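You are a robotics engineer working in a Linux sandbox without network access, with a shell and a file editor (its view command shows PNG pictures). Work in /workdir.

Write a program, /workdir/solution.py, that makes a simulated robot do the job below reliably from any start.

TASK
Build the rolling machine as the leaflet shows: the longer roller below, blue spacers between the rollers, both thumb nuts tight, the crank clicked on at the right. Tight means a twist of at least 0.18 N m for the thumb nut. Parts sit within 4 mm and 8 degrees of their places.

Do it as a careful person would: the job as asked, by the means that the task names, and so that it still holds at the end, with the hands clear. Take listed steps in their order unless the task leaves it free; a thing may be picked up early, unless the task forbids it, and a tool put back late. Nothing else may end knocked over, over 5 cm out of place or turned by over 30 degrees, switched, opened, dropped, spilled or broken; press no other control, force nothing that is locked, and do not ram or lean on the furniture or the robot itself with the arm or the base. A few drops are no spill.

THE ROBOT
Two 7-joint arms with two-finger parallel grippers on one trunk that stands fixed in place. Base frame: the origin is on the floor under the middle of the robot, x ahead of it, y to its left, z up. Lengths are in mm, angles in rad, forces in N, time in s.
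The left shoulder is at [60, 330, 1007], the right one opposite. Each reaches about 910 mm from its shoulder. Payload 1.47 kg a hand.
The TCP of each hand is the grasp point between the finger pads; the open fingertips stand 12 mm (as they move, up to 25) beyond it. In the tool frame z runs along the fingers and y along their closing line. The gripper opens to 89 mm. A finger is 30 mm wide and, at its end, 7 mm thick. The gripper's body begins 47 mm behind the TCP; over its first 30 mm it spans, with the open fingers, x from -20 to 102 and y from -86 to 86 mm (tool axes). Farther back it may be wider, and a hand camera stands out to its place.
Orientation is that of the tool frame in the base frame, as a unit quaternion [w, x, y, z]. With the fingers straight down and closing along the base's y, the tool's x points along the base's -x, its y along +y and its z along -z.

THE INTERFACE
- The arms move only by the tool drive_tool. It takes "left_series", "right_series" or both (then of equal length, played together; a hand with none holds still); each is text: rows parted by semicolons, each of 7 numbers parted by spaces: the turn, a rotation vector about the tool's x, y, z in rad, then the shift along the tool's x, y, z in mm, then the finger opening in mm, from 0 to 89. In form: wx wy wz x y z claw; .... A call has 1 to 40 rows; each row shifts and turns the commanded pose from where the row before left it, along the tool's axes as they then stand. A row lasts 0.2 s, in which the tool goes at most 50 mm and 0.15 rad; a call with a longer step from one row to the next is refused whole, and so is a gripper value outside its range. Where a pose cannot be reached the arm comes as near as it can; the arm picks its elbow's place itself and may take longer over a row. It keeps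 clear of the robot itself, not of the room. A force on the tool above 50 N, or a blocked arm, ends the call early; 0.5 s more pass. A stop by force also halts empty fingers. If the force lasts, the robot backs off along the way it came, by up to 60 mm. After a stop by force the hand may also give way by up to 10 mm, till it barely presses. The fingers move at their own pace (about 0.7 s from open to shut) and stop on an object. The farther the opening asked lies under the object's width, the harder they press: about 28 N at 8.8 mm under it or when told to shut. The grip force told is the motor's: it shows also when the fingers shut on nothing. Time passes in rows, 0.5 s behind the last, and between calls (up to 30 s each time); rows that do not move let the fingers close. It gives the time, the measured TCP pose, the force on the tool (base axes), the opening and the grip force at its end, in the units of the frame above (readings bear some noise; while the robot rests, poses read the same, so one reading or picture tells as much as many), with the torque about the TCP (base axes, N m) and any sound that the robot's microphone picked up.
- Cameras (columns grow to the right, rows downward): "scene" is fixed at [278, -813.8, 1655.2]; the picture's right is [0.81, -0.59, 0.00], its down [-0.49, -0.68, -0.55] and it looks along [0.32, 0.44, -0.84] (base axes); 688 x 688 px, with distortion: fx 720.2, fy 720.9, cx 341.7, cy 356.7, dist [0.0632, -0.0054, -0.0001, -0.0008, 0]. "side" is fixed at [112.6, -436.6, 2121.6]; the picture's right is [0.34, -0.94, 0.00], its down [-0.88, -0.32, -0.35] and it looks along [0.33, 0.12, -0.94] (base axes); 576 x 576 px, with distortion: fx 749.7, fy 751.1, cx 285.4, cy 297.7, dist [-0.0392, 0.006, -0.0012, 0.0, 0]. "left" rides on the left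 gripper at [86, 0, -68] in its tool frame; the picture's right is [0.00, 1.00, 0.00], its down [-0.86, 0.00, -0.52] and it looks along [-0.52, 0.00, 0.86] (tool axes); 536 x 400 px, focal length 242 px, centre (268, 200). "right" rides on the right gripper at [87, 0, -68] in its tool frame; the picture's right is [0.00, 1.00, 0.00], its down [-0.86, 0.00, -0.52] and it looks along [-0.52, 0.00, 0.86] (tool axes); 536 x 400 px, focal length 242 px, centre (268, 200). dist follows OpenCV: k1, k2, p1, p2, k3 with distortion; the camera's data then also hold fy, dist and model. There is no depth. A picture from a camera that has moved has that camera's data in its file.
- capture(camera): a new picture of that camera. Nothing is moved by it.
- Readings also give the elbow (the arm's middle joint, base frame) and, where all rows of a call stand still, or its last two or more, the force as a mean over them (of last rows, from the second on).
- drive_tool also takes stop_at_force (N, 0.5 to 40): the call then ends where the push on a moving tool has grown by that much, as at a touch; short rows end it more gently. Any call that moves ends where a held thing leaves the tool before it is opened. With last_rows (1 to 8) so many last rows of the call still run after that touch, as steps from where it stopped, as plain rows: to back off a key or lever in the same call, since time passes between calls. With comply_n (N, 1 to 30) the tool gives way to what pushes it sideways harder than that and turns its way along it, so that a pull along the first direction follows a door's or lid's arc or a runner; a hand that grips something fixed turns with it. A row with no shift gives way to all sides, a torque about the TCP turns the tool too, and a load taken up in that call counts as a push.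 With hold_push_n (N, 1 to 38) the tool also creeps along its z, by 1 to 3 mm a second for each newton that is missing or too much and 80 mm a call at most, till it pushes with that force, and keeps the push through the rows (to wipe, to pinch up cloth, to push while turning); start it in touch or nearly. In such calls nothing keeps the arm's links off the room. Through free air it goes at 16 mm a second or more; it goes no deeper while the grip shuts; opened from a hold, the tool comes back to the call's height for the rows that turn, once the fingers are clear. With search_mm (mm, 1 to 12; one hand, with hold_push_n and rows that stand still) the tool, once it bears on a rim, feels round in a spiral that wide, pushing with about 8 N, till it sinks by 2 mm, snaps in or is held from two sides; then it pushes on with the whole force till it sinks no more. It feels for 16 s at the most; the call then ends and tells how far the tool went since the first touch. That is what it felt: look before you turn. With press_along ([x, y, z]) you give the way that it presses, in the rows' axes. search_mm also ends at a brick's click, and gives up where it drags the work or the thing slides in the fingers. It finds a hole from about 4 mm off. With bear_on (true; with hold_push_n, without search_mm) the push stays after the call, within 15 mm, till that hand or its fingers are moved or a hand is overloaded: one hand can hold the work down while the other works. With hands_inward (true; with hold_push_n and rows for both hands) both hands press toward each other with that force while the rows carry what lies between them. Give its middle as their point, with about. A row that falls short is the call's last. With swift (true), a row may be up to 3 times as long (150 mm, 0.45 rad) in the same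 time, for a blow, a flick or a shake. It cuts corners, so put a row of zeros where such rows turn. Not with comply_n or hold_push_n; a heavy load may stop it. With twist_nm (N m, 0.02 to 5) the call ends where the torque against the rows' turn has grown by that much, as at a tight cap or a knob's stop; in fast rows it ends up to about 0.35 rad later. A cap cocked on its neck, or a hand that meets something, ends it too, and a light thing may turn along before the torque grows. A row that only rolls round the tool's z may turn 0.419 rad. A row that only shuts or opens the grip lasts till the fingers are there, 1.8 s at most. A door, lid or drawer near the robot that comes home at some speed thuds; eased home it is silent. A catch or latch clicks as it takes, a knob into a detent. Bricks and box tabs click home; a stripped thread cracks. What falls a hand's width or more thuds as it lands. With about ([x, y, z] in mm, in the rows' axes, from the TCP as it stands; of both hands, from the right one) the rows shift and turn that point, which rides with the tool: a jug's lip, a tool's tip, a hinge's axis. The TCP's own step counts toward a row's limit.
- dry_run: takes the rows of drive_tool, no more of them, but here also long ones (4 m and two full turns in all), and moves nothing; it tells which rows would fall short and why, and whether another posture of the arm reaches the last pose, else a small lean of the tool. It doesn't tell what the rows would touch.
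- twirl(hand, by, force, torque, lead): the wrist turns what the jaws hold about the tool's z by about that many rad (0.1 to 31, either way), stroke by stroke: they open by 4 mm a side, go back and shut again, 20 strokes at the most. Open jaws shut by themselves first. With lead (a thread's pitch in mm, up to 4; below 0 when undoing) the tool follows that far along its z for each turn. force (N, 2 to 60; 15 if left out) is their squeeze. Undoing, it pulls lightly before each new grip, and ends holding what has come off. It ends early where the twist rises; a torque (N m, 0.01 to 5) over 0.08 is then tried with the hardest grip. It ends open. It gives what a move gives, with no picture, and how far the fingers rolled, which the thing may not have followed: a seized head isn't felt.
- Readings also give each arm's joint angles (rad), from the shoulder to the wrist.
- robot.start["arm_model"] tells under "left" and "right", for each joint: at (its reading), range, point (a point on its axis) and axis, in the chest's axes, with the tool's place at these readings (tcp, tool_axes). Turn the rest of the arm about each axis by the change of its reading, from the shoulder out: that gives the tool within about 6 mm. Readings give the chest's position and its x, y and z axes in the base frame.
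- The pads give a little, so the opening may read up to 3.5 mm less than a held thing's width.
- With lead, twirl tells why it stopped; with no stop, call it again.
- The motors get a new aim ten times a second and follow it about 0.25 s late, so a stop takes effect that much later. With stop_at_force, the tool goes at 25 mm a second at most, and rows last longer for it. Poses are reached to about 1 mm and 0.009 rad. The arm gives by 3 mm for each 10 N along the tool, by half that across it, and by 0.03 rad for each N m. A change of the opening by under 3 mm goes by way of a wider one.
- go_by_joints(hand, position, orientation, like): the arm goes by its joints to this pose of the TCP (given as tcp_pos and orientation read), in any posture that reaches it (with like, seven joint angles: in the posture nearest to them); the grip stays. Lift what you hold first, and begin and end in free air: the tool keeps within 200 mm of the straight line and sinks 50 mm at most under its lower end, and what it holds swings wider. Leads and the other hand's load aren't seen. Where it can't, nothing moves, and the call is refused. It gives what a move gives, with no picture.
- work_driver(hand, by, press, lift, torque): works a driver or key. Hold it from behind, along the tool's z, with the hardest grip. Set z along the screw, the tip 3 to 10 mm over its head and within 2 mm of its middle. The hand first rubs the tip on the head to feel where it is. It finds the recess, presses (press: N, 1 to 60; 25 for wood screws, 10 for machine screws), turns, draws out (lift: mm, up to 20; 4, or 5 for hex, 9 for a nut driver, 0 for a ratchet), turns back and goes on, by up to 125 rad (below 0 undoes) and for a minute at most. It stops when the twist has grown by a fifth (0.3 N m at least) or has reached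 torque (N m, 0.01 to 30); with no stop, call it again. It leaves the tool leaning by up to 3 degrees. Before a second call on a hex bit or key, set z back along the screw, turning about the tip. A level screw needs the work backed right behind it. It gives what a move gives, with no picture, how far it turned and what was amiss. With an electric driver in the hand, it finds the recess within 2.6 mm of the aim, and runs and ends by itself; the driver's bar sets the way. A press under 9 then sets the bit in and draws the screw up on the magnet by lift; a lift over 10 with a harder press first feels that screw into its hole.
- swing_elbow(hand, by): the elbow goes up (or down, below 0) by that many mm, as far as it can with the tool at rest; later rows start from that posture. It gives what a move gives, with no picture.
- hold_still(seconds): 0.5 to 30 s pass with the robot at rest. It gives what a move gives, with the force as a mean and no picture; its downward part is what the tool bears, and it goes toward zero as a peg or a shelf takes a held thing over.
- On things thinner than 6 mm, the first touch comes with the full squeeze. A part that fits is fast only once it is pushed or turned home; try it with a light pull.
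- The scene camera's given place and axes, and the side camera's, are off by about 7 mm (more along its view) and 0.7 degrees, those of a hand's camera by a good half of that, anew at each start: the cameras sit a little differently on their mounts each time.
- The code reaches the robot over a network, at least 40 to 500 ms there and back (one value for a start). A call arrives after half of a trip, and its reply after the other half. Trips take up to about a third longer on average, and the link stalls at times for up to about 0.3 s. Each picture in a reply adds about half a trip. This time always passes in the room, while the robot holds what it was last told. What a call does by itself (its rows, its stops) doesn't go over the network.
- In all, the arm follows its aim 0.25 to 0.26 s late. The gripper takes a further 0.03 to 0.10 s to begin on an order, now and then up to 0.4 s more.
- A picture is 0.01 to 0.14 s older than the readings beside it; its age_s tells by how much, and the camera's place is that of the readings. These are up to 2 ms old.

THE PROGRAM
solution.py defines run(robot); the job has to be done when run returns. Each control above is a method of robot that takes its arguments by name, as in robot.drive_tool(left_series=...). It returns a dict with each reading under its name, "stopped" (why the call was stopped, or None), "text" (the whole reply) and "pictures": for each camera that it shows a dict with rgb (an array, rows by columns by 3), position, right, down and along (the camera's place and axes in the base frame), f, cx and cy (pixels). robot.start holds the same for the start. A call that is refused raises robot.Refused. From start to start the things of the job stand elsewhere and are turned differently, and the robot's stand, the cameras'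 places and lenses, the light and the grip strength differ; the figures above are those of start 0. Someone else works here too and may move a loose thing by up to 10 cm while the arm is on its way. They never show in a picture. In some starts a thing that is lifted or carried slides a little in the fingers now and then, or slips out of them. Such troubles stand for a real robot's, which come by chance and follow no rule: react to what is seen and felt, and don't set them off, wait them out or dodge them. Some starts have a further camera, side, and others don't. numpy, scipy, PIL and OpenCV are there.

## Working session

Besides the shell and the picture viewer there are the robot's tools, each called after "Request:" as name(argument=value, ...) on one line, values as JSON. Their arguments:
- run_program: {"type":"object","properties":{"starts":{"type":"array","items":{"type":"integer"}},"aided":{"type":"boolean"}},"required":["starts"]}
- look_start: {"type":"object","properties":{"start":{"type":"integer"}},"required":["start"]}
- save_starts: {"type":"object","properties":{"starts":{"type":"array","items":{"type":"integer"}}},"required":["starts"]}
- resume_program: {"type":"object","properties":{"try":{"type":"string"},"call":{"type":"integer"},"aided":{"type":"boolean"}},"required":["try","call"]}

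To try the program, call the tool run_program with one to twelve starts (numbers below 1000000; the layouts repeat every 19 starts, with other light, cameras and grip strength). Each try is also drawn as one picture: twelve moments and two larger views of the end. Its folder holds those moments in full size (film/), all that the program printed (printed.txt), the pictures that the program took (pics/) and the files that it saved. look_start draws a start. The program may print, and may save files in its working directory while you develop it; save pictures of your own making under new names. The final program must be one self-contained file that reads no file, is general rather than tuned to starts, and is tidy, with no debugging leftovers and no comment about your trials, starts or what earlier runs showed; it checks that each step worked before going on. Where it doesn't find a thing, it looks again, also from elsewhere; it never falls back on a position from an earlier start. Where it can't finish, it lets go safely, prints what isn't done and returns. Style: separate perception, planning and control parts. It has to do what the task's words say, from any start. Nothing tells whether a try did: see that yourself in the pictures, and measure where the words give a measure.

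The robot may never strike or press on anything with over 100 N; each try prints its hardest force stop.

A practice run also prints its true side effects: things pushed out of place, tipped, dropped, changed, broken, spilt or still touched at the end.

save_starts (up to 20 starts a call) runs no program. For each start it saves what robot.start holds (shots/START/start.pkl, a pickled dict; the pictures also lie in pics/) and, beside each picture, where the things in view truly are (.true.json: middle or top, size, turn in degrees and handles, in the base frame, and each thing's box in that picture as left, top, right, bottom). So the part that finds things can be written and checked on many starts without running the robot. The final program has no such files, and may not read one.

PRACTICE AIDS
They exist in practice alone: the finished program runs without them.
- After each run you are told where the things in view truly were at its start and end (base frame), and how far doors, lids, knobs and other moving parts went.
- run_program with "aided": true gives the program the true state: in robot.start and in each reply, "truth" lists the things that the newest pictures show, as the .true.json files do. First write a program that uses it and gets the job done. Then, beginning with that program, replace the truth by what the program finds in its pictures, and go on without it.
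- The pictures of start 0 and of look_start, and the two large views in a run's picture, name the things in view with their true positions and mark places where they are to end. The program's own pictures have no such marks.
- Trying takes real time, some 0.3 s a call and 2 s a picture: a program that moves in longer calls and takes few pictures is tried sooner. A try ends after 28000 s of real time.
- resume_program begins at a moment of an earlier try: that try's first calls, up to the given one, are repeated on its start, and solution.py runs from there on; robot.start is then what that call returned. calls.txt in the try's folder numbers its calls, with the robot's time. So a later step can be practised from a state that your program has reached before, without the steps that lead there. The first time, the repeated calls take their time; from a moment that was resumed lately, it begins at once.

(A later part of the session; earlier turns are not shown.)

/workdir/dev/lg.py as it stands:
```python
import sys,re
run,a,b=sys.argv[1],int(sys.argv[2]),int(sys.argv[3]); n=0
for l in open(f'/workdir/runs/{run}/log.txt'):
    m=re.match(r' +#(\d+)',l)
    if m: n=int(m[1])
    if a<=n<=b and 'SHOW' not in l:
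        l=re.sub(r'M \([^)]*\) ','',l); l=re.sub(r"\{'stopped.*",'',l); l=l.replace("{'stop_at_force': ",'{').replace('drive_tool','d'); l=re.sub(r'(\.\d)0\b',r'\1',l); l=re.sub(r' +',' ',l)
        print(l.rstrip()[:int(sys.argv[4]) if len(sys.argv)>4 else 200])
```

```bash
cd /workdir && python3 dev/lg.py 020_start10 561 602 210 | grep -v SHOT; python3 dev/lg.py 020_start10 603 1020 250 | grep -E "^survey|plan|gripped|MISHAP|laid" | uniq | head -40
```

```text
 #561 d 7 t 1347.1 (556.5 -396.3 982.0) F (0.0 -0.2 -0.3) w 88.7 0.1 q [-0.3 -0.1 0.1 2.3 0.1 0.7 -0.2]
survey ((thumb nut <[ 523.1 -353.8 747.4] [0. 0. 0.]> 0.6) (thumb nut <[511.2 104.7 761.1] [ 38.1 -103.9 -103.9]> 0.54))
 plan thumb nut <[ 523.1 -353.8 747.4] [0. 0. 0.]> <[ 511. -353.8 775.7] [157.4 0. 87.3]> 27.4 37.4 <[ 540.1 -600.8 739.9] [ -0. -0. -150.]> <[ 540.1 -600.8 739.9] [ -0. -0. -150.]>
 #563 d 6 t 1379.8 (451.6 -353.2 827.2) F (1.1 -0.6 0.7) w 37.7 0.1 q [ 2. -0.8 -2.2 3. 0.1 -1.3 -0.7]
 #564 d 2 {8.0} t 1381.2 (452.4 -354.3 812.8) F (-0.3 -1.0 -0.3) w 37.7 0.0 q [ 2.1 -0.9 -2.2 3. 0.1 -1.4 -0.8]
 seen thumb nut 0.81 0.9 <[ 0.3 -0.1 0.1] [0. 0. 0.]>
 #566 d 4 {8.0} t 1384.1 (486.2 -354.1 791.3) F (-0.2 -0.5 0.6) w 37.7 0.1 q [ 2.1 -1. -2.3 2.8 0.1 -1.4 -0.8]
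 seen thumb nut 0.72 0.9 <[0.1 0. 0.1] [0. 0. 0.]>
 #568 d 1 {8.0} t 1385.9 (491.5 -353.9 789.0) F (0.0 0.0 -0.2) w 37.7 0.0 q [ 2.1 -1. -2.3 2.8 0.1 -1.3 -0.8]
 #569 d 1 {8.0} t 1386.8 (491.1 -353.9 789.2) F (0.6 0.4 0.4) w 37.7 0.1 q [ 2.1 -1. -2.3 2.8 0.1 -1.3 -0.8]
 #570 d 3 {5} t 1388.5 (511.0 -354.0 776.6) F (-0.3 0.5 1.0) w 37.7 0.1 q [ 2.2 -1. -2.3 2.7 0.1 -1.3 -0.8]
 #571 d 1 {8.0} t 1389.4 (511.3 -353.7 775.7) F (0.3 0.0 0.0) w 37.7 0.1 q [ 2.2 -1. -2.3 2.7 0.1 -1.3 -0.8]
 #572 d 1 t 1390.6 (511.4 -353.9 775.6) F (0.0 0.6 0.0) w 27.6 28.1 q [ 2.2 -1. -2.3 2.7 0.1 -1.3 -0.8]
 gripped 27.6 <[ 0.3 -0. -0.2] [-0.2 -0.2 0.1]>
 #573 d 7 {12} t 1394.2 (452.0 -353.6 812.5) F (1.3 0.0 -0.1) w 27.6 28.1 q [ 2.1 -0.9 -2.2 3. 0.1 -1.4 -0.8]
 #574 d 2 {8.0} t 1395.7 (451.8 -353.9 831.0) F (1.1 -0.4 0.2) w 27.6 27.6 q [ 2. -0.8 -2.1 3. 0.1 -1.3 -0.7]
 #575 d 20 t 1400.4 (527.2 -540.2 902.0) F (0.3 -0.3 -0.3) w 27.6 27.9 q [ 3.1 -1.1 -3.1 0.9 2.2 -1.7 -0.9] {'right hand out of reach, approached as far as the arm can': 'row 16 (row 16: joint 1, 3, 6 at its en
 #576 d 4 {8.0} t 1402.9 (525.6 -539.1 922.4) F (0.4 -0.1 -0.6) w 27.6 27.4 q [ 3.1 -1.1 -3. 1. 2.2 -1.7 -0.9] {'right hand out of reach, approached as far as the arm can': 'row 3 (row 3: joint 1, 3, 6 at its e
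 #577 d 5 t 1403.8 (521.1 -534.5 930.5) F (0.6 -0.4 0.1) w 27.6 27.7 q [ 3.1 -1. -3. 1. 2.2 -1.7 -0.9] {'right hand out of reach, approached as far as the arm can': 'row 1 (row 1: joint 1, 3, 6 at its end (1 is
 #578 go_by_joints REFUSED it found no way there; nothing moved
 #579 go_by_joints REFUSED it found no way there; nothing moved
 #580 go_by_joints REFUSED it found no way there; nothing moved
 #581 go_by_joints REFUSED it found no way there; nothing moved
 #582 d 5 t 1405.8 (520.6 -536.3 929.4) F (0.7 -0.2 0.2) w 27.6 28.6 q [ 3.1 -1. -3. 1. 2.2 -1.7 -0.9] {'right hand out of reach, approached as far as the arm can': 'row 1 (row 1: joint 1, 3, 6 at its end (1 is
 #583 d 16 {8.0} t 1406.7 (520.5 -537.4 925.4) F (0.4 0.2 0.3) w 27.6 28.1 q [ 3. -1. -3. 1. 2.2 -1.7 -0.9] {'right hand out of reach, approached as far as the arm can': 'row 1 (row 1: joint 1, 3, 6 at its end 
 #584 d 15 {8.0} t 1407.7 (520.4 -537.8 922.5) F (0.1 -0.4 -0.2) w 27.6 27.8 q [ 3. -1. -3. 1. 2.2 -1.7 -0.9] {'right hand out of reach, approached as far as the arm can': 'row 1 (row 1: joint 1, 3, 6 at its en
 #585 d 15 {8.0} t 1408.8 (520.7 -537.7 920.3) F (0.3 0.8 0.3) w 27.6 27.8 q [ 3. -1.1 -3. 1. 2.2 -1.7 -0.9] {'right hand out of reach, approached as far as the arm can': 'row 1 (row 1: joint 1, 3, 6 at its end
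MISHAP thumb nut -1 the arm doesn't get there
 #586 d 3 {15} t 1410.5 (519.3 -536.9 939.8) F (0.4 -0.1 0.6) w 27.6 27.9 q [ 3.1 -1. -3. 1. 2.2 -1.7 -0.9]
 #587 d 5 t 1411.5 (519.4 -536.9 939.7) F (0.7 -0.2 0.5) w 27.6 28.1 q [ 3.1 -1. -3. 1. 2.2 -1.7 -0.9] {'right hand out of reach, approached as far as the arm can': 'row 1 (row 1: joint 1, 3, 6 at its end (1 is
 #588 d 4 {8.0} t 1413.2 (517.1 -536.7 958.6) F (-0.3 -0.1 0.2) w 27.6 28.3 q [ 3. -0.9 -3. 1.1 2.2 -1.7 -0.9] {'right hand out of reach, approached as far as the arm can': 'row 3 (row 3: joint 1, 3, 6 at its e
 #589 d 4 t 1414.1 (511.8 -530.6 965.4) F (-0.6 -0.1 0.5) w 27.6 27.8 q [ 3.1 -0.9 -3. 1.1 2.2 -1.7 -0.9] {'right hand out of reach, approached as far as the arm can': 'row 1 (row 1: joint 1, 3, 6 at its end (1
 #590 go_by_joints REFUSED it found no way there; nothing moved
 #591 go_by_joints REFUSED it found no way there; nothing moved
 #592 go_by_joints REFUSED it found no way there; nothing moved
 #593 go_by_joints REFUSED it found no way there; nothing moved
 #594 d 5 t 1416.2 (512.2 -531.8 964.3) F (0.7 0.1 1.2) w 27.6 28.3 q [ 3. -0.9 -3. 1.1 2.2 -1.7 -0.9] {'right hand out of reach, approached as far as the arm can': 'row 1 (row 1: joint 1, 3, 6 at its end (1 is
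 #595 d 19 {8.0} t 1417.5 (512.4 -534.5 954.4) F (0.1 -0.2 -0.8) w 27.6 28.1 q [ 3. -0.9 -3. 1.1 2.2 -1.7 -0.9] {'right hand out of reach, approached as far as the arm can': 'row 2 (row 2: joint 1, 3, 6 at its 
 #596 d 18 {8.0} t 1418.5 (512.3 -534.6 953.7) F (-0.9 -0.6 0.0) w 27.6 28.0 q [ 3. -0.9 -3. 1.1 2.2 -1.7 -0.9] {'right hand out of reach, approached as far as the arm can': 'row 1 (row 1: joint 1, 3, 6 at its 
 #597 d 18 {8.0} t 1419.4 (512.8 -535.3 952.4) F (0.2 0.2 0.1) w 27.6 27.5 q [ 3. -0.9 -3. 1.1 2.2 -1.7 -0.9] {'right hand out of reach, approached as far as the arm can': 'row 1 (row 1: joint 1, 3, 6 at its en
 #598 d 4 t 1421.8 (444.9 -628.9 864.6) F (1.0 -0.2 -0.3) w 27.6 28.1 q [ 2.7 -0.9 -2.7 1.6 1.9 -1.5 -0.6]
 #599 d 8 {8.0} t 1424.6 (450.7 -631.4 865.4) F (-0.4 -0.1 -0.3) w 27.6 27.7 q [ 2.6 -0.9 -2.7 1.5 1.9 -1.5 -0.6] stopped in row 4 (right hand): the arm was blocked (forearm on something outside); the commanded
 #600 d 8 {8.0} t 1426.6 (454.7 -631.9 851.5) F (-0.1 -1.1 0.8) w 27.6 27.6 q [ 2.6 -1. -2.7 1.5 1.8 -1.5 -0.5] stopped in row 4 (right hand): the arm was blocked (forearm on something outside); the commanded p
MISHAP thumb nut -1 the hand met something
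 #601 d 17 {15} t 1434.5 (508.2 -538.7 963.6) F (0.1 0.2 0.6) w 27.6 28.0 q [ 3. -0.9 -3.1 1.1 2.2 -1.6 -0.9] {'right hand out of reach, approached as far as the arm can': 'row 17 (row 17: joint 1, 3, 6 at its 
 #602 d 1 {15} t 1435.8 (511.1 -534.3 968.7) F (1.5 0.5 -0.6) w 27.6 27.9 q [ 3.1 -0.9 -3.1 1.1 2.2 -1.7 -0.9] {'hardest press of base, trunk or arm so far': '56 N', 'stops so far': 2}
MISHAP thumb nut -1 the hand met something
MISHAP feed plate 0 the hand met something
 gripped 21.8 <[ 0.3 -0.1 0.2] [-0. -0.1 -0.1]>
MISHAP crank 0 none is known that can be taken
survey ((crank <[ 459.1 -558.2 750.9] [ 24. -116.9 -118. ]> 0.57) (crank <[506.1 155.9 739.9] [ -0. -0. -98.6]> 0.46))
 plan crank <[ 459.1 -558.2 750.9] [ 24. -116.9 -118. ]> <[ 404.8 -537.9 768.9] [112.6 -78.6 58.6]> 17.58 33.58 <[ 557.3 -587.3 742.4] [ 8.5 -16.9 -131.9]> <[ 554.6 -586.2 739.9] [ -0. 0. -132.8]>
 gripped 17.8 <[-0.6 0.2 0.2] [ 0.1 -0.4 -0.1]>
 laid 12.53
 plan crank <[ 554.6 -586.2 739.9] [ -0. 0. -132.8]> <[ 560.4 -580. 770.7] [ 54.9 -125.6 22.7]> 22 40
 plan crank <[ 544.5 -598.9 739.9] [ -0. 0. -107.2]> <[ 544.5 -598.9 766.8] [144.9 106.8 0. ]> 22.0 38.0 <[ 554.7 -586.3 739.9] [ -0. 0. -137.2]> <[ 554.7 -586.3 739.9] [ -0. 0. -137.2]>
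 plan crank <[506.1 155.9 739.9] [ -0. -0. -98.6]> <[506.1 155.9 766.8] [136.4 117.4 0. ]> 22.0 38.0 <[ 559.1 -592.4 739.9] [ -0. -0. -158.6]> <[ 559.1 -592.4 739.9] [ -0. -0. -158.6]>
MISHAP crank 0 none is known that can be taken
survey ((crank <[ 574.8 -617.1 750.9] [ 4.7 126.3 -126.4]> 0.56) (crank <[516.1 144.7 747.4] [ -0. -0. -109.]> 0.34))
 plan crank <[ 574.8 -617.1 750.9] [ 4.7 126.3 -126.4]> <[ 530. -653.3 770.4] [-102.1 -99.9 -42.3]> 17.58 33.58 <[ 533.7 -621.4 742.4] [-13.9 -7.4 61.4]> <[ 529.6 -618.9 739.9] [-0. -0. 61.7]>
 gripped 18.1 <[ 0.4 0.4 -0. ] [ 0.1 -0.2 0.4]>
 laid 10.15
 plan crank <[ 529.6 -618.9 739.9] [-0. -0. 61.7]> <[ 525.6 -626.4 770.7] [-127.3 -76.1 -52.7]> 22 40
 plan crank <[516.1 144.7 747.4] [ -0. -0. -109.]> <[516.1 144.7 774.3] [146.6 104.5 0. ]> 22.0 38.0 <[ 555.2 -586.8 739.9] [ -0. -0. -139.]> <[ 555.2 -586.8 739.9] [ -0. -0. -139.]>
MISHAP crank 0 the hand met something
survey ((crank <[511.9 156.7 739.9] [ -0. -0. -105.7]> 0.47))
 plan crank <[511.9 156.7 739.9] [ -0. -0. -105.7]> <[511.9 156.7 766.8] [143.5 108.7 0. ]> 22.0 38.0 <[ 554.3 -585.9 739.9] [ -0. -0. -135.7]> <[ 554.3 -585.9 739.9] [ -0. -0. -135.7]>
MISHAP crank 0 none is known that can be taken
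survey ((crank <[506.5 147. 747.4] [ -0. -0. -97.]> 0.4))
 plan crank <[506.5 147. 747.4] [ -0. -0. -97.]> <[506.5 147. 774.3] [134.9 119.2 0. ]> 22.0 38.0 <[ 558.8 -591.9 739.9] [ -0. -0. -157.]> <[ 558.8 -591.9 739.9] [ -0. -0. -157.]>
MISHAP crank 0 none is known that can be taken
survey ((crank <[505. 155.4 739.9] [ -0. -0. -97.6]> 0.46))
 plan crank <[505. 155.4 739.9] [ -0. -0. -97.6]> <[505. 155.4 766.8] [135.4 118.6 0. ]> 22.0 38.0 <[ 558.9 -592.1 739.9] [ -0. -0. -157.6]> <[ 558.9 -592.1 739.9] [ -0. -0. -157.6]>
MISHAP crank 0 none is known that can be taken
survey ((crank <[516.1 145.6 747.4] [ -0. -0. -108.3]> 0.31))
 plan crank <[516.1 145.6 747.4] [ -0. -0. -108.3]> <[516.1 145.6 774.4] [ 105.4 -145.9 -0. ]> 22.0 38.0 <[ 525.1 -615.1 739.9] [ 0. 0. 41.7]> <[ 525.1 -615.1 739.9] [ 0. 0. 41.7]>
 gripped 24.0 <[ 0.4 -0.3 1.2] [ 0.2 -0.3 0.5]>
MISHAP crank 0 it slipped out of the fingers
survey ()
survey ((crank <[ 971.1 -733.6 747.3] [ -0. -0. -179.8]> 0.35))
MISHAP crank 0 none is known that can be taken
```

View /workdir/runs/020_start10/film.png

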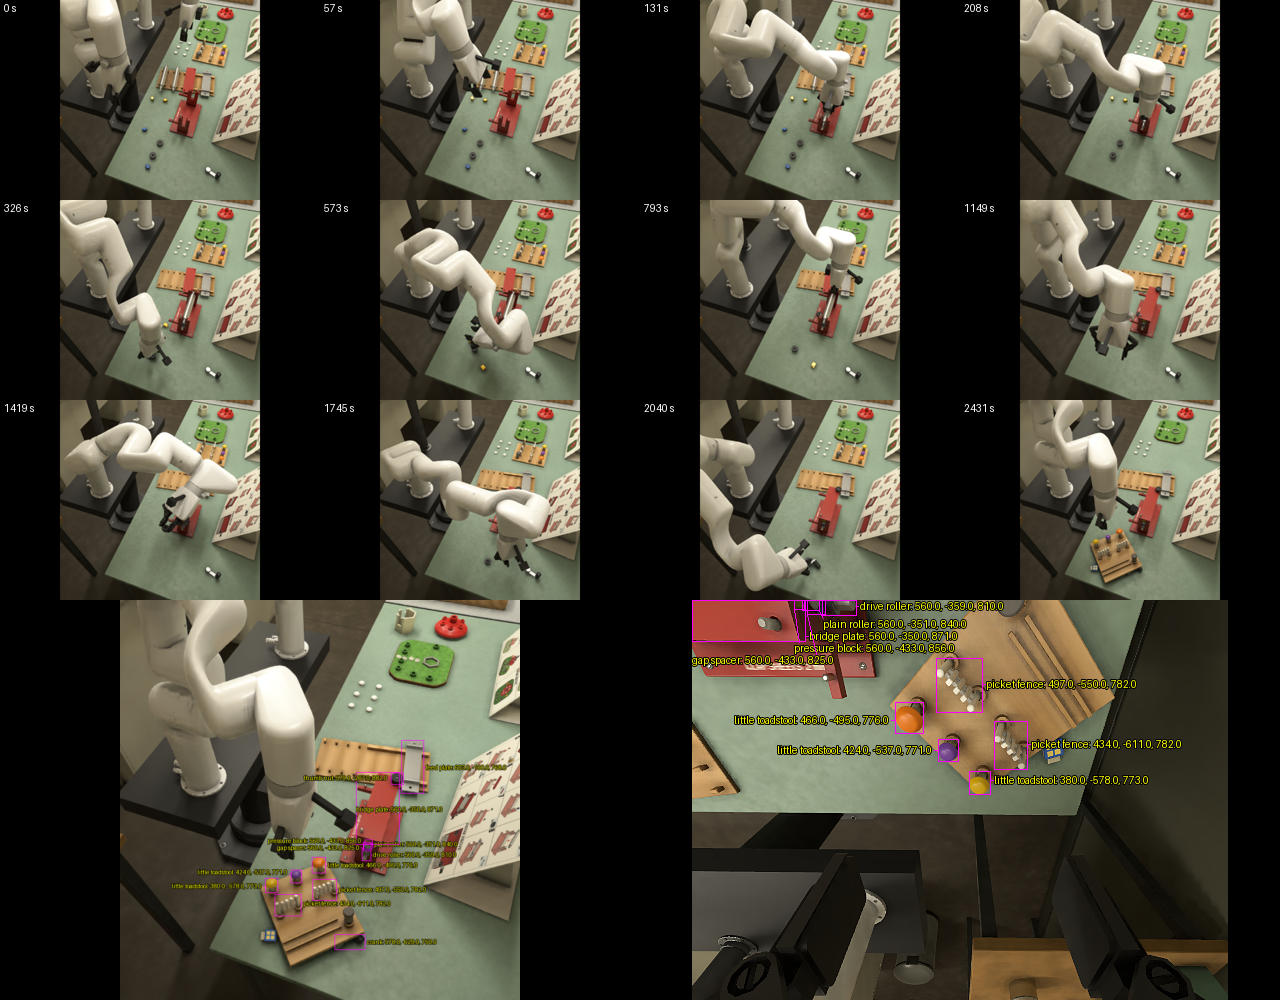

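```bash
cd /workdir && wc -l src/*.py && cat src/10_geometry.py && cat dev/mk.sh dev/hook.py dev/sub.py
```

```text
  214 src/10_geometry.py
  632 src/20_perception.py
  386 src/30_planning.py
  156 src/40_control.py
  486 src/50_job.py
 1874 total
"""Builds the rolling machine of the leaflet with the right arm.

The file has five parts: geometry (poses and the shapes of the kit), perception
(fitting those shapes to pictures), planning (grips that are in reach and clear),
control (guarded moves) and the job (the leaflet's steps, each with its check).
Lengths are in mm; angles are in degrees unless a name or comment says rad.
"""
import functools
import itertools
from dataclasses import dataclass, field, replace

import cv2
import numpy as np
from scipy.spatial import ConvexHull, KDTree
from scipy.spatial.transform import Rotation, Slerp
from scipy.stats import theilslopes

# =============================================================================
# Geometry
# =============================================================================
X, Y, Z = np.eye(3)


def turn(axis, degrees):
    return Rotation.from_rotvec(np.radians(degrees) * np.asarray(axis, float)).as_matrix()


def pose(position=(0, 0, 0), rotation=None):
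    matrix = np.eye(4)
    matrix[:3, 3] = position
    if rotation is not None:
        matrix[:3, :3] = rotation
    return matrix


def inverse(matrix):
    return pose(-matrix[:3, :3].T @ matrix[:3, 3], matrix[:3, :3].T)


def apply(matrix, points):
    return np.asarray(points, float) @ matrix[:3, :3].T + matrix[:3, 3]


def shifted(matrix, shift):
    """The pose, moved along the axes that it is given in."""
    return pose(shift) @ matrix


def nudged(matrix, step):
    """The pose, moved along and turned (rad) about its own axes."""
    return matrix @ pose(step[:3], Rotation.from_rotvec(step[3:6]).as_matrix())


def rotation_vector(matrix):
    return Rotation.from_matrix(matrix[:3, :3]).as_rotvec()


def difference(a, b):
    """Distance and angle between two poses."""
    return np.linalg.norm(a[:3, 3] - b[:3, 3]), np.degrees(np.linalg.norm(rotation_vector(inverse(a) @ b)))


def heading(vector):
    return np.degrees(np.arctan2(vector[1], vector[0]))


def hand_axes(side, tilt=0.0):
    """Fingers down with the camera towards heading `side`; a positive tilt lifts the camera."""
    return turn(Z, side) @ turn(Y, -tilt) @ np.diag([1.0, -1.0, -1.0])


def box(low, high, bevel=0.0):
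    low, high = np.array(low, float), np.array(high, float)
    signs = np.array(list(itertools.product((-1, 1), repeat=3)))
    half = np.abs(high - low) / 2
    insets = bevel * (1 - np.eye(3)) if bevel else [0]
    return np.concatenate([(low + high) / 2 + signs * (half - inset) for inset in insets])


def rod(axis, radius, start, end, bevel=0.6, at=(0, 0, 0)):
    """A cylinder along axis number `axis`."""
    angles = np.linspace(0, 2 * np.pi, 36, endpoint=False)
    rings = ((radius - bevel, start), (radius, start + bevel), (radius, end - bevel), (radius - bevel, end))
    points = [np.c_[r * np.cos(angles), r * np.sin(angles), np.full(len(angles), a)] for r, a in rings]
    return np.roll(np.concatenate(points), axis + 1, axis=1) + at


def placed(shape, matrix):
    """A shape is a list of convex solids, each given by its corners."""
    return [apply(matrix, solid) for solid in shape]


# The frame's axes: x away from the robot, y along the rollers to the left, z up from the table.
POST_Y, POST_TOP, STUD_X, STUD_TOP = 83.2, 125.3, 19.5, 147.0
PIN_X, PIN_TOP, LEDGE_TOP = -53.0, 91.0, 77.0
LOWER_AXIS, UPPER_AXIS, BRIDGE_SEAT = 70.0, 100.0, 126.5
STUB_ROOT, STUB_END = 98.0, 112.0
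LEFT, RIGHT = 1, -1


def frame_shape():
    solids = [box((-60, -100, 0), (54.8, 100, 7), 0.5)]
    for y in (POST_Y, -POST_Y):
        solids.append(box((-25.9, y - 7, 0), (25.9, y + 7, 61), 0.5))
        solids.append(box((-72, y - 5, 65.7), (-24, y + 5, LEDGE_TOP), 0.5))
        solids += [box((s * 8.6, y - 7, 0), (s * 25.9, y + 7, POST_TOP), 0.6) for s in (-1, 1)]
    return solids


def slider_shape(height):
    return [box((-7.9, -6.9, 0), (7.9, 6.9, height), 0.8), box((-11.9, -2.3, 0), (11.9, 2.3, height), 0.8)]


FRAME = frame_shape()
STUDS = [rod(2, 3, POST_TOP, STUD_TOP, at=(s * STUD_X, s * POST_Y, 0)) for s in (LEFT, RIGHT)]
PINS = [rod(2, 3, LEDGE_TOP, PIN_TOP, at=(PIN_X, s * POST_Y, 0)) for s in (LEFT, RIGHT)]
ROLLER_BODY = rod(1, 14, -75, 75, 1.0)
CRANK_THROW = 44.0
KNOB = rod(2, 8.8, 6, 42, 2.7, at=(CRANK_THROW, 0, 0))
HEIGHTS = {"spacer": 14, "pressure block": 18, "thumb nut": 14}
SHAPES = {
    "drive roller": [ROLLER_BODY, rod(1, 8, -STUB_ROOT, 93, 1.0), rod(1, 5, -STUB_END, 0, 1.0)],
    "plain roller": [ROLLER_BODY, rod(1, 8, -93, 93, 1.0)],
    "bridge plate": [box((-28, -95, 0), (28, 95, 8), 0.3)],
    "feed plate": [box((-23, -95, 0), (23, 95, 4), 0.3)] + [box((-23, s * 63.5, 0), (23, s * 69.5, 16), 0.5) for s in (-1, 1)],
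    "spacer": slider_shape(HEIGHTS["spacer"]),
    "pressure block": slider_shape(HEIGHTS["pressure block"]),
    "thumb nut": [rod(2, 13.7, 4, HEIGHTS["thumb nut"], 0.8), rod(2, 7, 0, 5, 0.5)],
    "crank": [rod(2, 11, 0, 18, 1.0), box((0, -6.7, 0), (CRANK_THROW + 6.5, 6.7, 6), 0.5), KNOB],
}

LONG_PARTS = ("drive roller", "plain roller", "bridge plate", "feed plate")
SLIDERS = ("spacer", "pressure block")


def seat(kind, end):
    """The part's place in the frame's axes; `end` tells the post, where there are two of a kind."""
    if kind == "crank":
        return pose((0, -STUB_ROOT, LOWER_AXIS), np.array([-Z, X, -Y]).T)
    return pose({"drive roller": (0, 0, LOWER_AXIS), "plain roller": (0, 0, UPPER_AXIS),
                 "spacer": (0, end * POST_Y, LOWER_AXIS + 8), "pressure block": (0, end * POST_Y, UPPER_AXIS + 8),
                 "bridge plate": (0, 0, BRIDGE_SEAT), "thumb nut": (end * STUD_X, end * POST_Y, BRIDGE_SEAT + 8),
                 "feed plate": (PIN_X, 0, LEDGE_TOP)}[kind])


def symmetries(kind):
    """Turns about its z that leave the part as it was."""
    turns = {"drive roller": [0], "crank": [0], "thumb nut": range(0, 360, 30)}.get(kind, (0, 180))
    return [pose(rotation=turn(Z, angle)) for angle in turns]


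@functools.cache
def lies(kind):
    """The ways in which a small part can rest on the level z = 0, upright first, with the headings that differ."""
    if kind in SLIDERS:
        ways = [(rotation, range(0, 180, 15)) for rotation in (np.eye(3), turn(X, 90), turn(Y, 90))]
    elif kind == "thumb nut":
        ways = [(np.eye(3), [0]), (turn(X, 180), [0]), (turn(X, 90), range(0, 360, 15))]
    else:
        ways = [(rotation, range(0, 360, 12)) for rotation in (np.eye(3), *(turn(X, s * 90) @ turn(Z, -s * 3) for s in (-1, 1)))]
    return [(resting(kind, rotation), yaws) for rotation, yaws in ways]


def resting(kind, rotation):
    """The pose in which the part, turned like this, rests on the level z = 0 over the origin."""
    corners = np.concatenate(SHAPES[kind]) @ rotation.T
    middle = (corners.min(axis=0) + corners.max(axis=0)) / 2
    return pose((-middle[0], -middle[1], -corners[:, 2].min()), rotation)


def surface_points(solids, spacing):
    """Points spread over the faces of the solids."""
    points = list(solids)
    for solid in solids:
        for a, b, c in solid[ConvexHull(solid).simplices]:
            steps = int(max(np.linalg.norm(b - a), np.linalg.norm(c - a), np.linalg.norm(c - b)) / spacing) + 1
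            u, v = np.array([(i, j) for i in range(steps + 1) for j in range(steps + 1 - i)]).T / steps
            points.append(a + np.outer(u, b - a) + np.outer(v, c - a))
    points = np.concatenate(points)
    return points[np.unique(np.round(points / (0.6 * spacing)), axis=0, return_index=True)[1]]


@functools.cache
def shape_points(kind):
    return surface_points(FRAME + STUDS + PINS if kind == "frame" else SHAPES[kind], 4.0)


PALM = [np.r_[box((-24, -54, -54), (24, 54, -56)), box((-40, -54, -138), (40, 54, -140))],
        box((-46, -56, -260), (46, 56, -140)), box((-56, -20, -124), (0, 20, -80))]
CAMERA_BODY = np.r_[box((70, -20, -108), (118, 20, -60)), box((35, -8, -135), (45, 8, -115))]
CAMERA_IN_TOOL = np.array([87.0, 0.0, -68.0])
OPEN = 89.0


def link_angle(opening):
    """The fingers swing on 55 mm links; this is the links' angle (rad) to the closing line."""
    return np.arccos((opening / 2 - 9) / 55)


def fingertip(opening):
    """How far the fingertips stand beyond the TCP."""
    return 55 * np.sin(link_angle(opening)) - 30


def gripper_shape(opening):
    """The two fingers and their links, in tool axes."""
    tip, y, crank = fingertip(opening), opening / 2, link_angle(opening) - 0.54
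    outer_link = [(y + 20, tip - 44), (y + 36, tip - 60), (35 + 57 * np.cos(crank), 57 * np.sin(crank) - 91), (35, -91), (y + 5, tip - 55)]
    finger = [box((-15.5, y, tip - 45), (15.5, y + 7, tip)), box((-11, y + 4, tip - 48), (11, y + 13, tip - 10)),
              np.r_[box((-16, y + 3, tip - 54), (16, y + 20, tip - 37)), box((-16, 8, -92), (16, 35, -80))],
              np.array([(x, *corner) for corner in outer_link for x in (-10, 10)])]
    return finger + [solid * (1, -1, 1) for solid in finger]


#!/bin/sh
cd /workdir && cat src/*.py dev/hook.py "$@" > solution.py && python3 -c "import ast;ast.parse(open('solution.py').read())" && wc -l solution.py


# ---- development hooks (not part of the final program) ----
import pickle as _pk, builtins as _b, traceback as _tb
np.set_printoptions(suppress=True, linewidth=250, precision=2)
_log = open('log.txt', 'w'); _n = [0, 0, 0]
def _fmt(a):
    if isinstance(a, np.ndarray) and a.shape == (4, 4):
        return '<%s %s>' % (a[:3, 3].round(1), np.degrees(rotation_vector(a)).round(1))
    if isinstance(a, (list, tuple)): return '(' + ' '.join(_fmt(x) for x in a) + ')'
    if isinstance(a, (float, np.floating)): return '%.2f' % a
    return str(a)
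def note(*a):
    _log.write(' '.join(_fmt(x) for x in a) + '\n'); _log.flush()
def show(v, *sets):
    im = (255 * (v.image[..., ::-1] / 255) ** 0.7).astype(np.uint8); k = 2
    im = cv2.resize(im, None, fx=k, fy=k, interpolation=cv2.INTER_CUBIC)
    for n, sol in enumerate(sets):
        if len(sol):
            for a in outline(v, sol, v.hand)[1]: cv2.circle(im, tuple(np.int32(((a + .5) * k - .5) * 16)), 8, [(0, 255, 255), (255, 255, 0), (255, 0, 255)][n % 3], -1, cv2.LINE_AA, 4)
    cv2.imwrite('show%03d.jpg' % _n[0], im); note('    SHOW', _n[0]); _n[0] += 1
def mark(b):
    d = {k: v for k, v in b.__dict__.items() if k not in ('robot', 'hand')}
    def plain(v):
        if isinstance(v, list): return [plain(x) for x in v]
        if hasattr(v, '__dict__'): return ('@', type(v).__name__, {k: plain(x) for k, x in v.__dict__.items()})
        return v
    _pk.dump({k: plain(v) for k, v in d.items()}, open('state%03d.pkl' % _n[1], 'wb')); note('MARK', _n[1])
def _restore(b, blob):
    import base64, zlib
    def back(v):
        if isinstance(v, list): return [back(x) for x in v]
        if isinstance(v, tuple) and len(v) == 3 and isinstance(v[0], str) and v[0] == '@':
            o = object.__new__(globals()[v[1]]); o.__dict__.update({k: back(x) for k, x in v[2].items()}); return o
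        return v
    b.__dict__.update({k: back(v) for k, v in _pk.loads(zlib.decompress(base64.b64decode(blob))).items()})
class _Spy:
    def __init__(s, r): s._r = r; s.start = r.start; s.Refused = r.Refused; s.last = r.start
    def __getattr__(s, name):
        f = getattr(s._r, name)
        def g(**k):
            _n[1] += 1
            try: r = f(**k)
            except s.Refused as e:
                note('      #%d' % _n[1], name, 'REFUSED', e); raise
            if name == 'capture':
                _pk.dump(dict(pictures=r['pictures'], truth=r.get('truth'), state={k: v for k, v in s.last.items() if k not in ('pictures', 'arm_model')}), open('shot%03d.pkl' % _n[2], 'wb')); note('      #%d' % _n[1], 'SHOT', _n[2]); _n[2] += 1
            elif 'right_tcp_pos' in r:
                s.last = r
                note('      #%d' % _n[1], name, len(k.get('right_series', '').split(';')), {a: b for a, b in k.items() if 'series' not in a and a not in ('hand', 'like', 'position', 'orientation')} or '', 't', r['time'], r['right_tcp_pos'], 'F', r['right_contact_force'], 'M', r['right_torque'], 'w', r['right_gripper_width'], r['right_gripper_force'], 'q', np.round(r['right_joint angles'], 1), r['stopped'] or '', {a: b for a, b in r.items() if a not in s.start and a != 'truth' and 'mean force' not in a and 'joints allow' not in a} or '')
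            else: note('      #%d' % _n[1], name, r['text'][:400])
            return r
        return g
_run = run
def run(robot):
    try: _run(_Spy(robot))
    except Exception: note(_tb.format_exc()); print(_tb.format_exc()[-600:])
def sub(p,*pairs):
    p='/workdir/src/'+p; s=open(p).read()
    for a,b in pairs:
        assert s.count(a)==1,(p,a,s.count(a))
        s=s.replace(a,b)
    open(p,'w').write(s)
```

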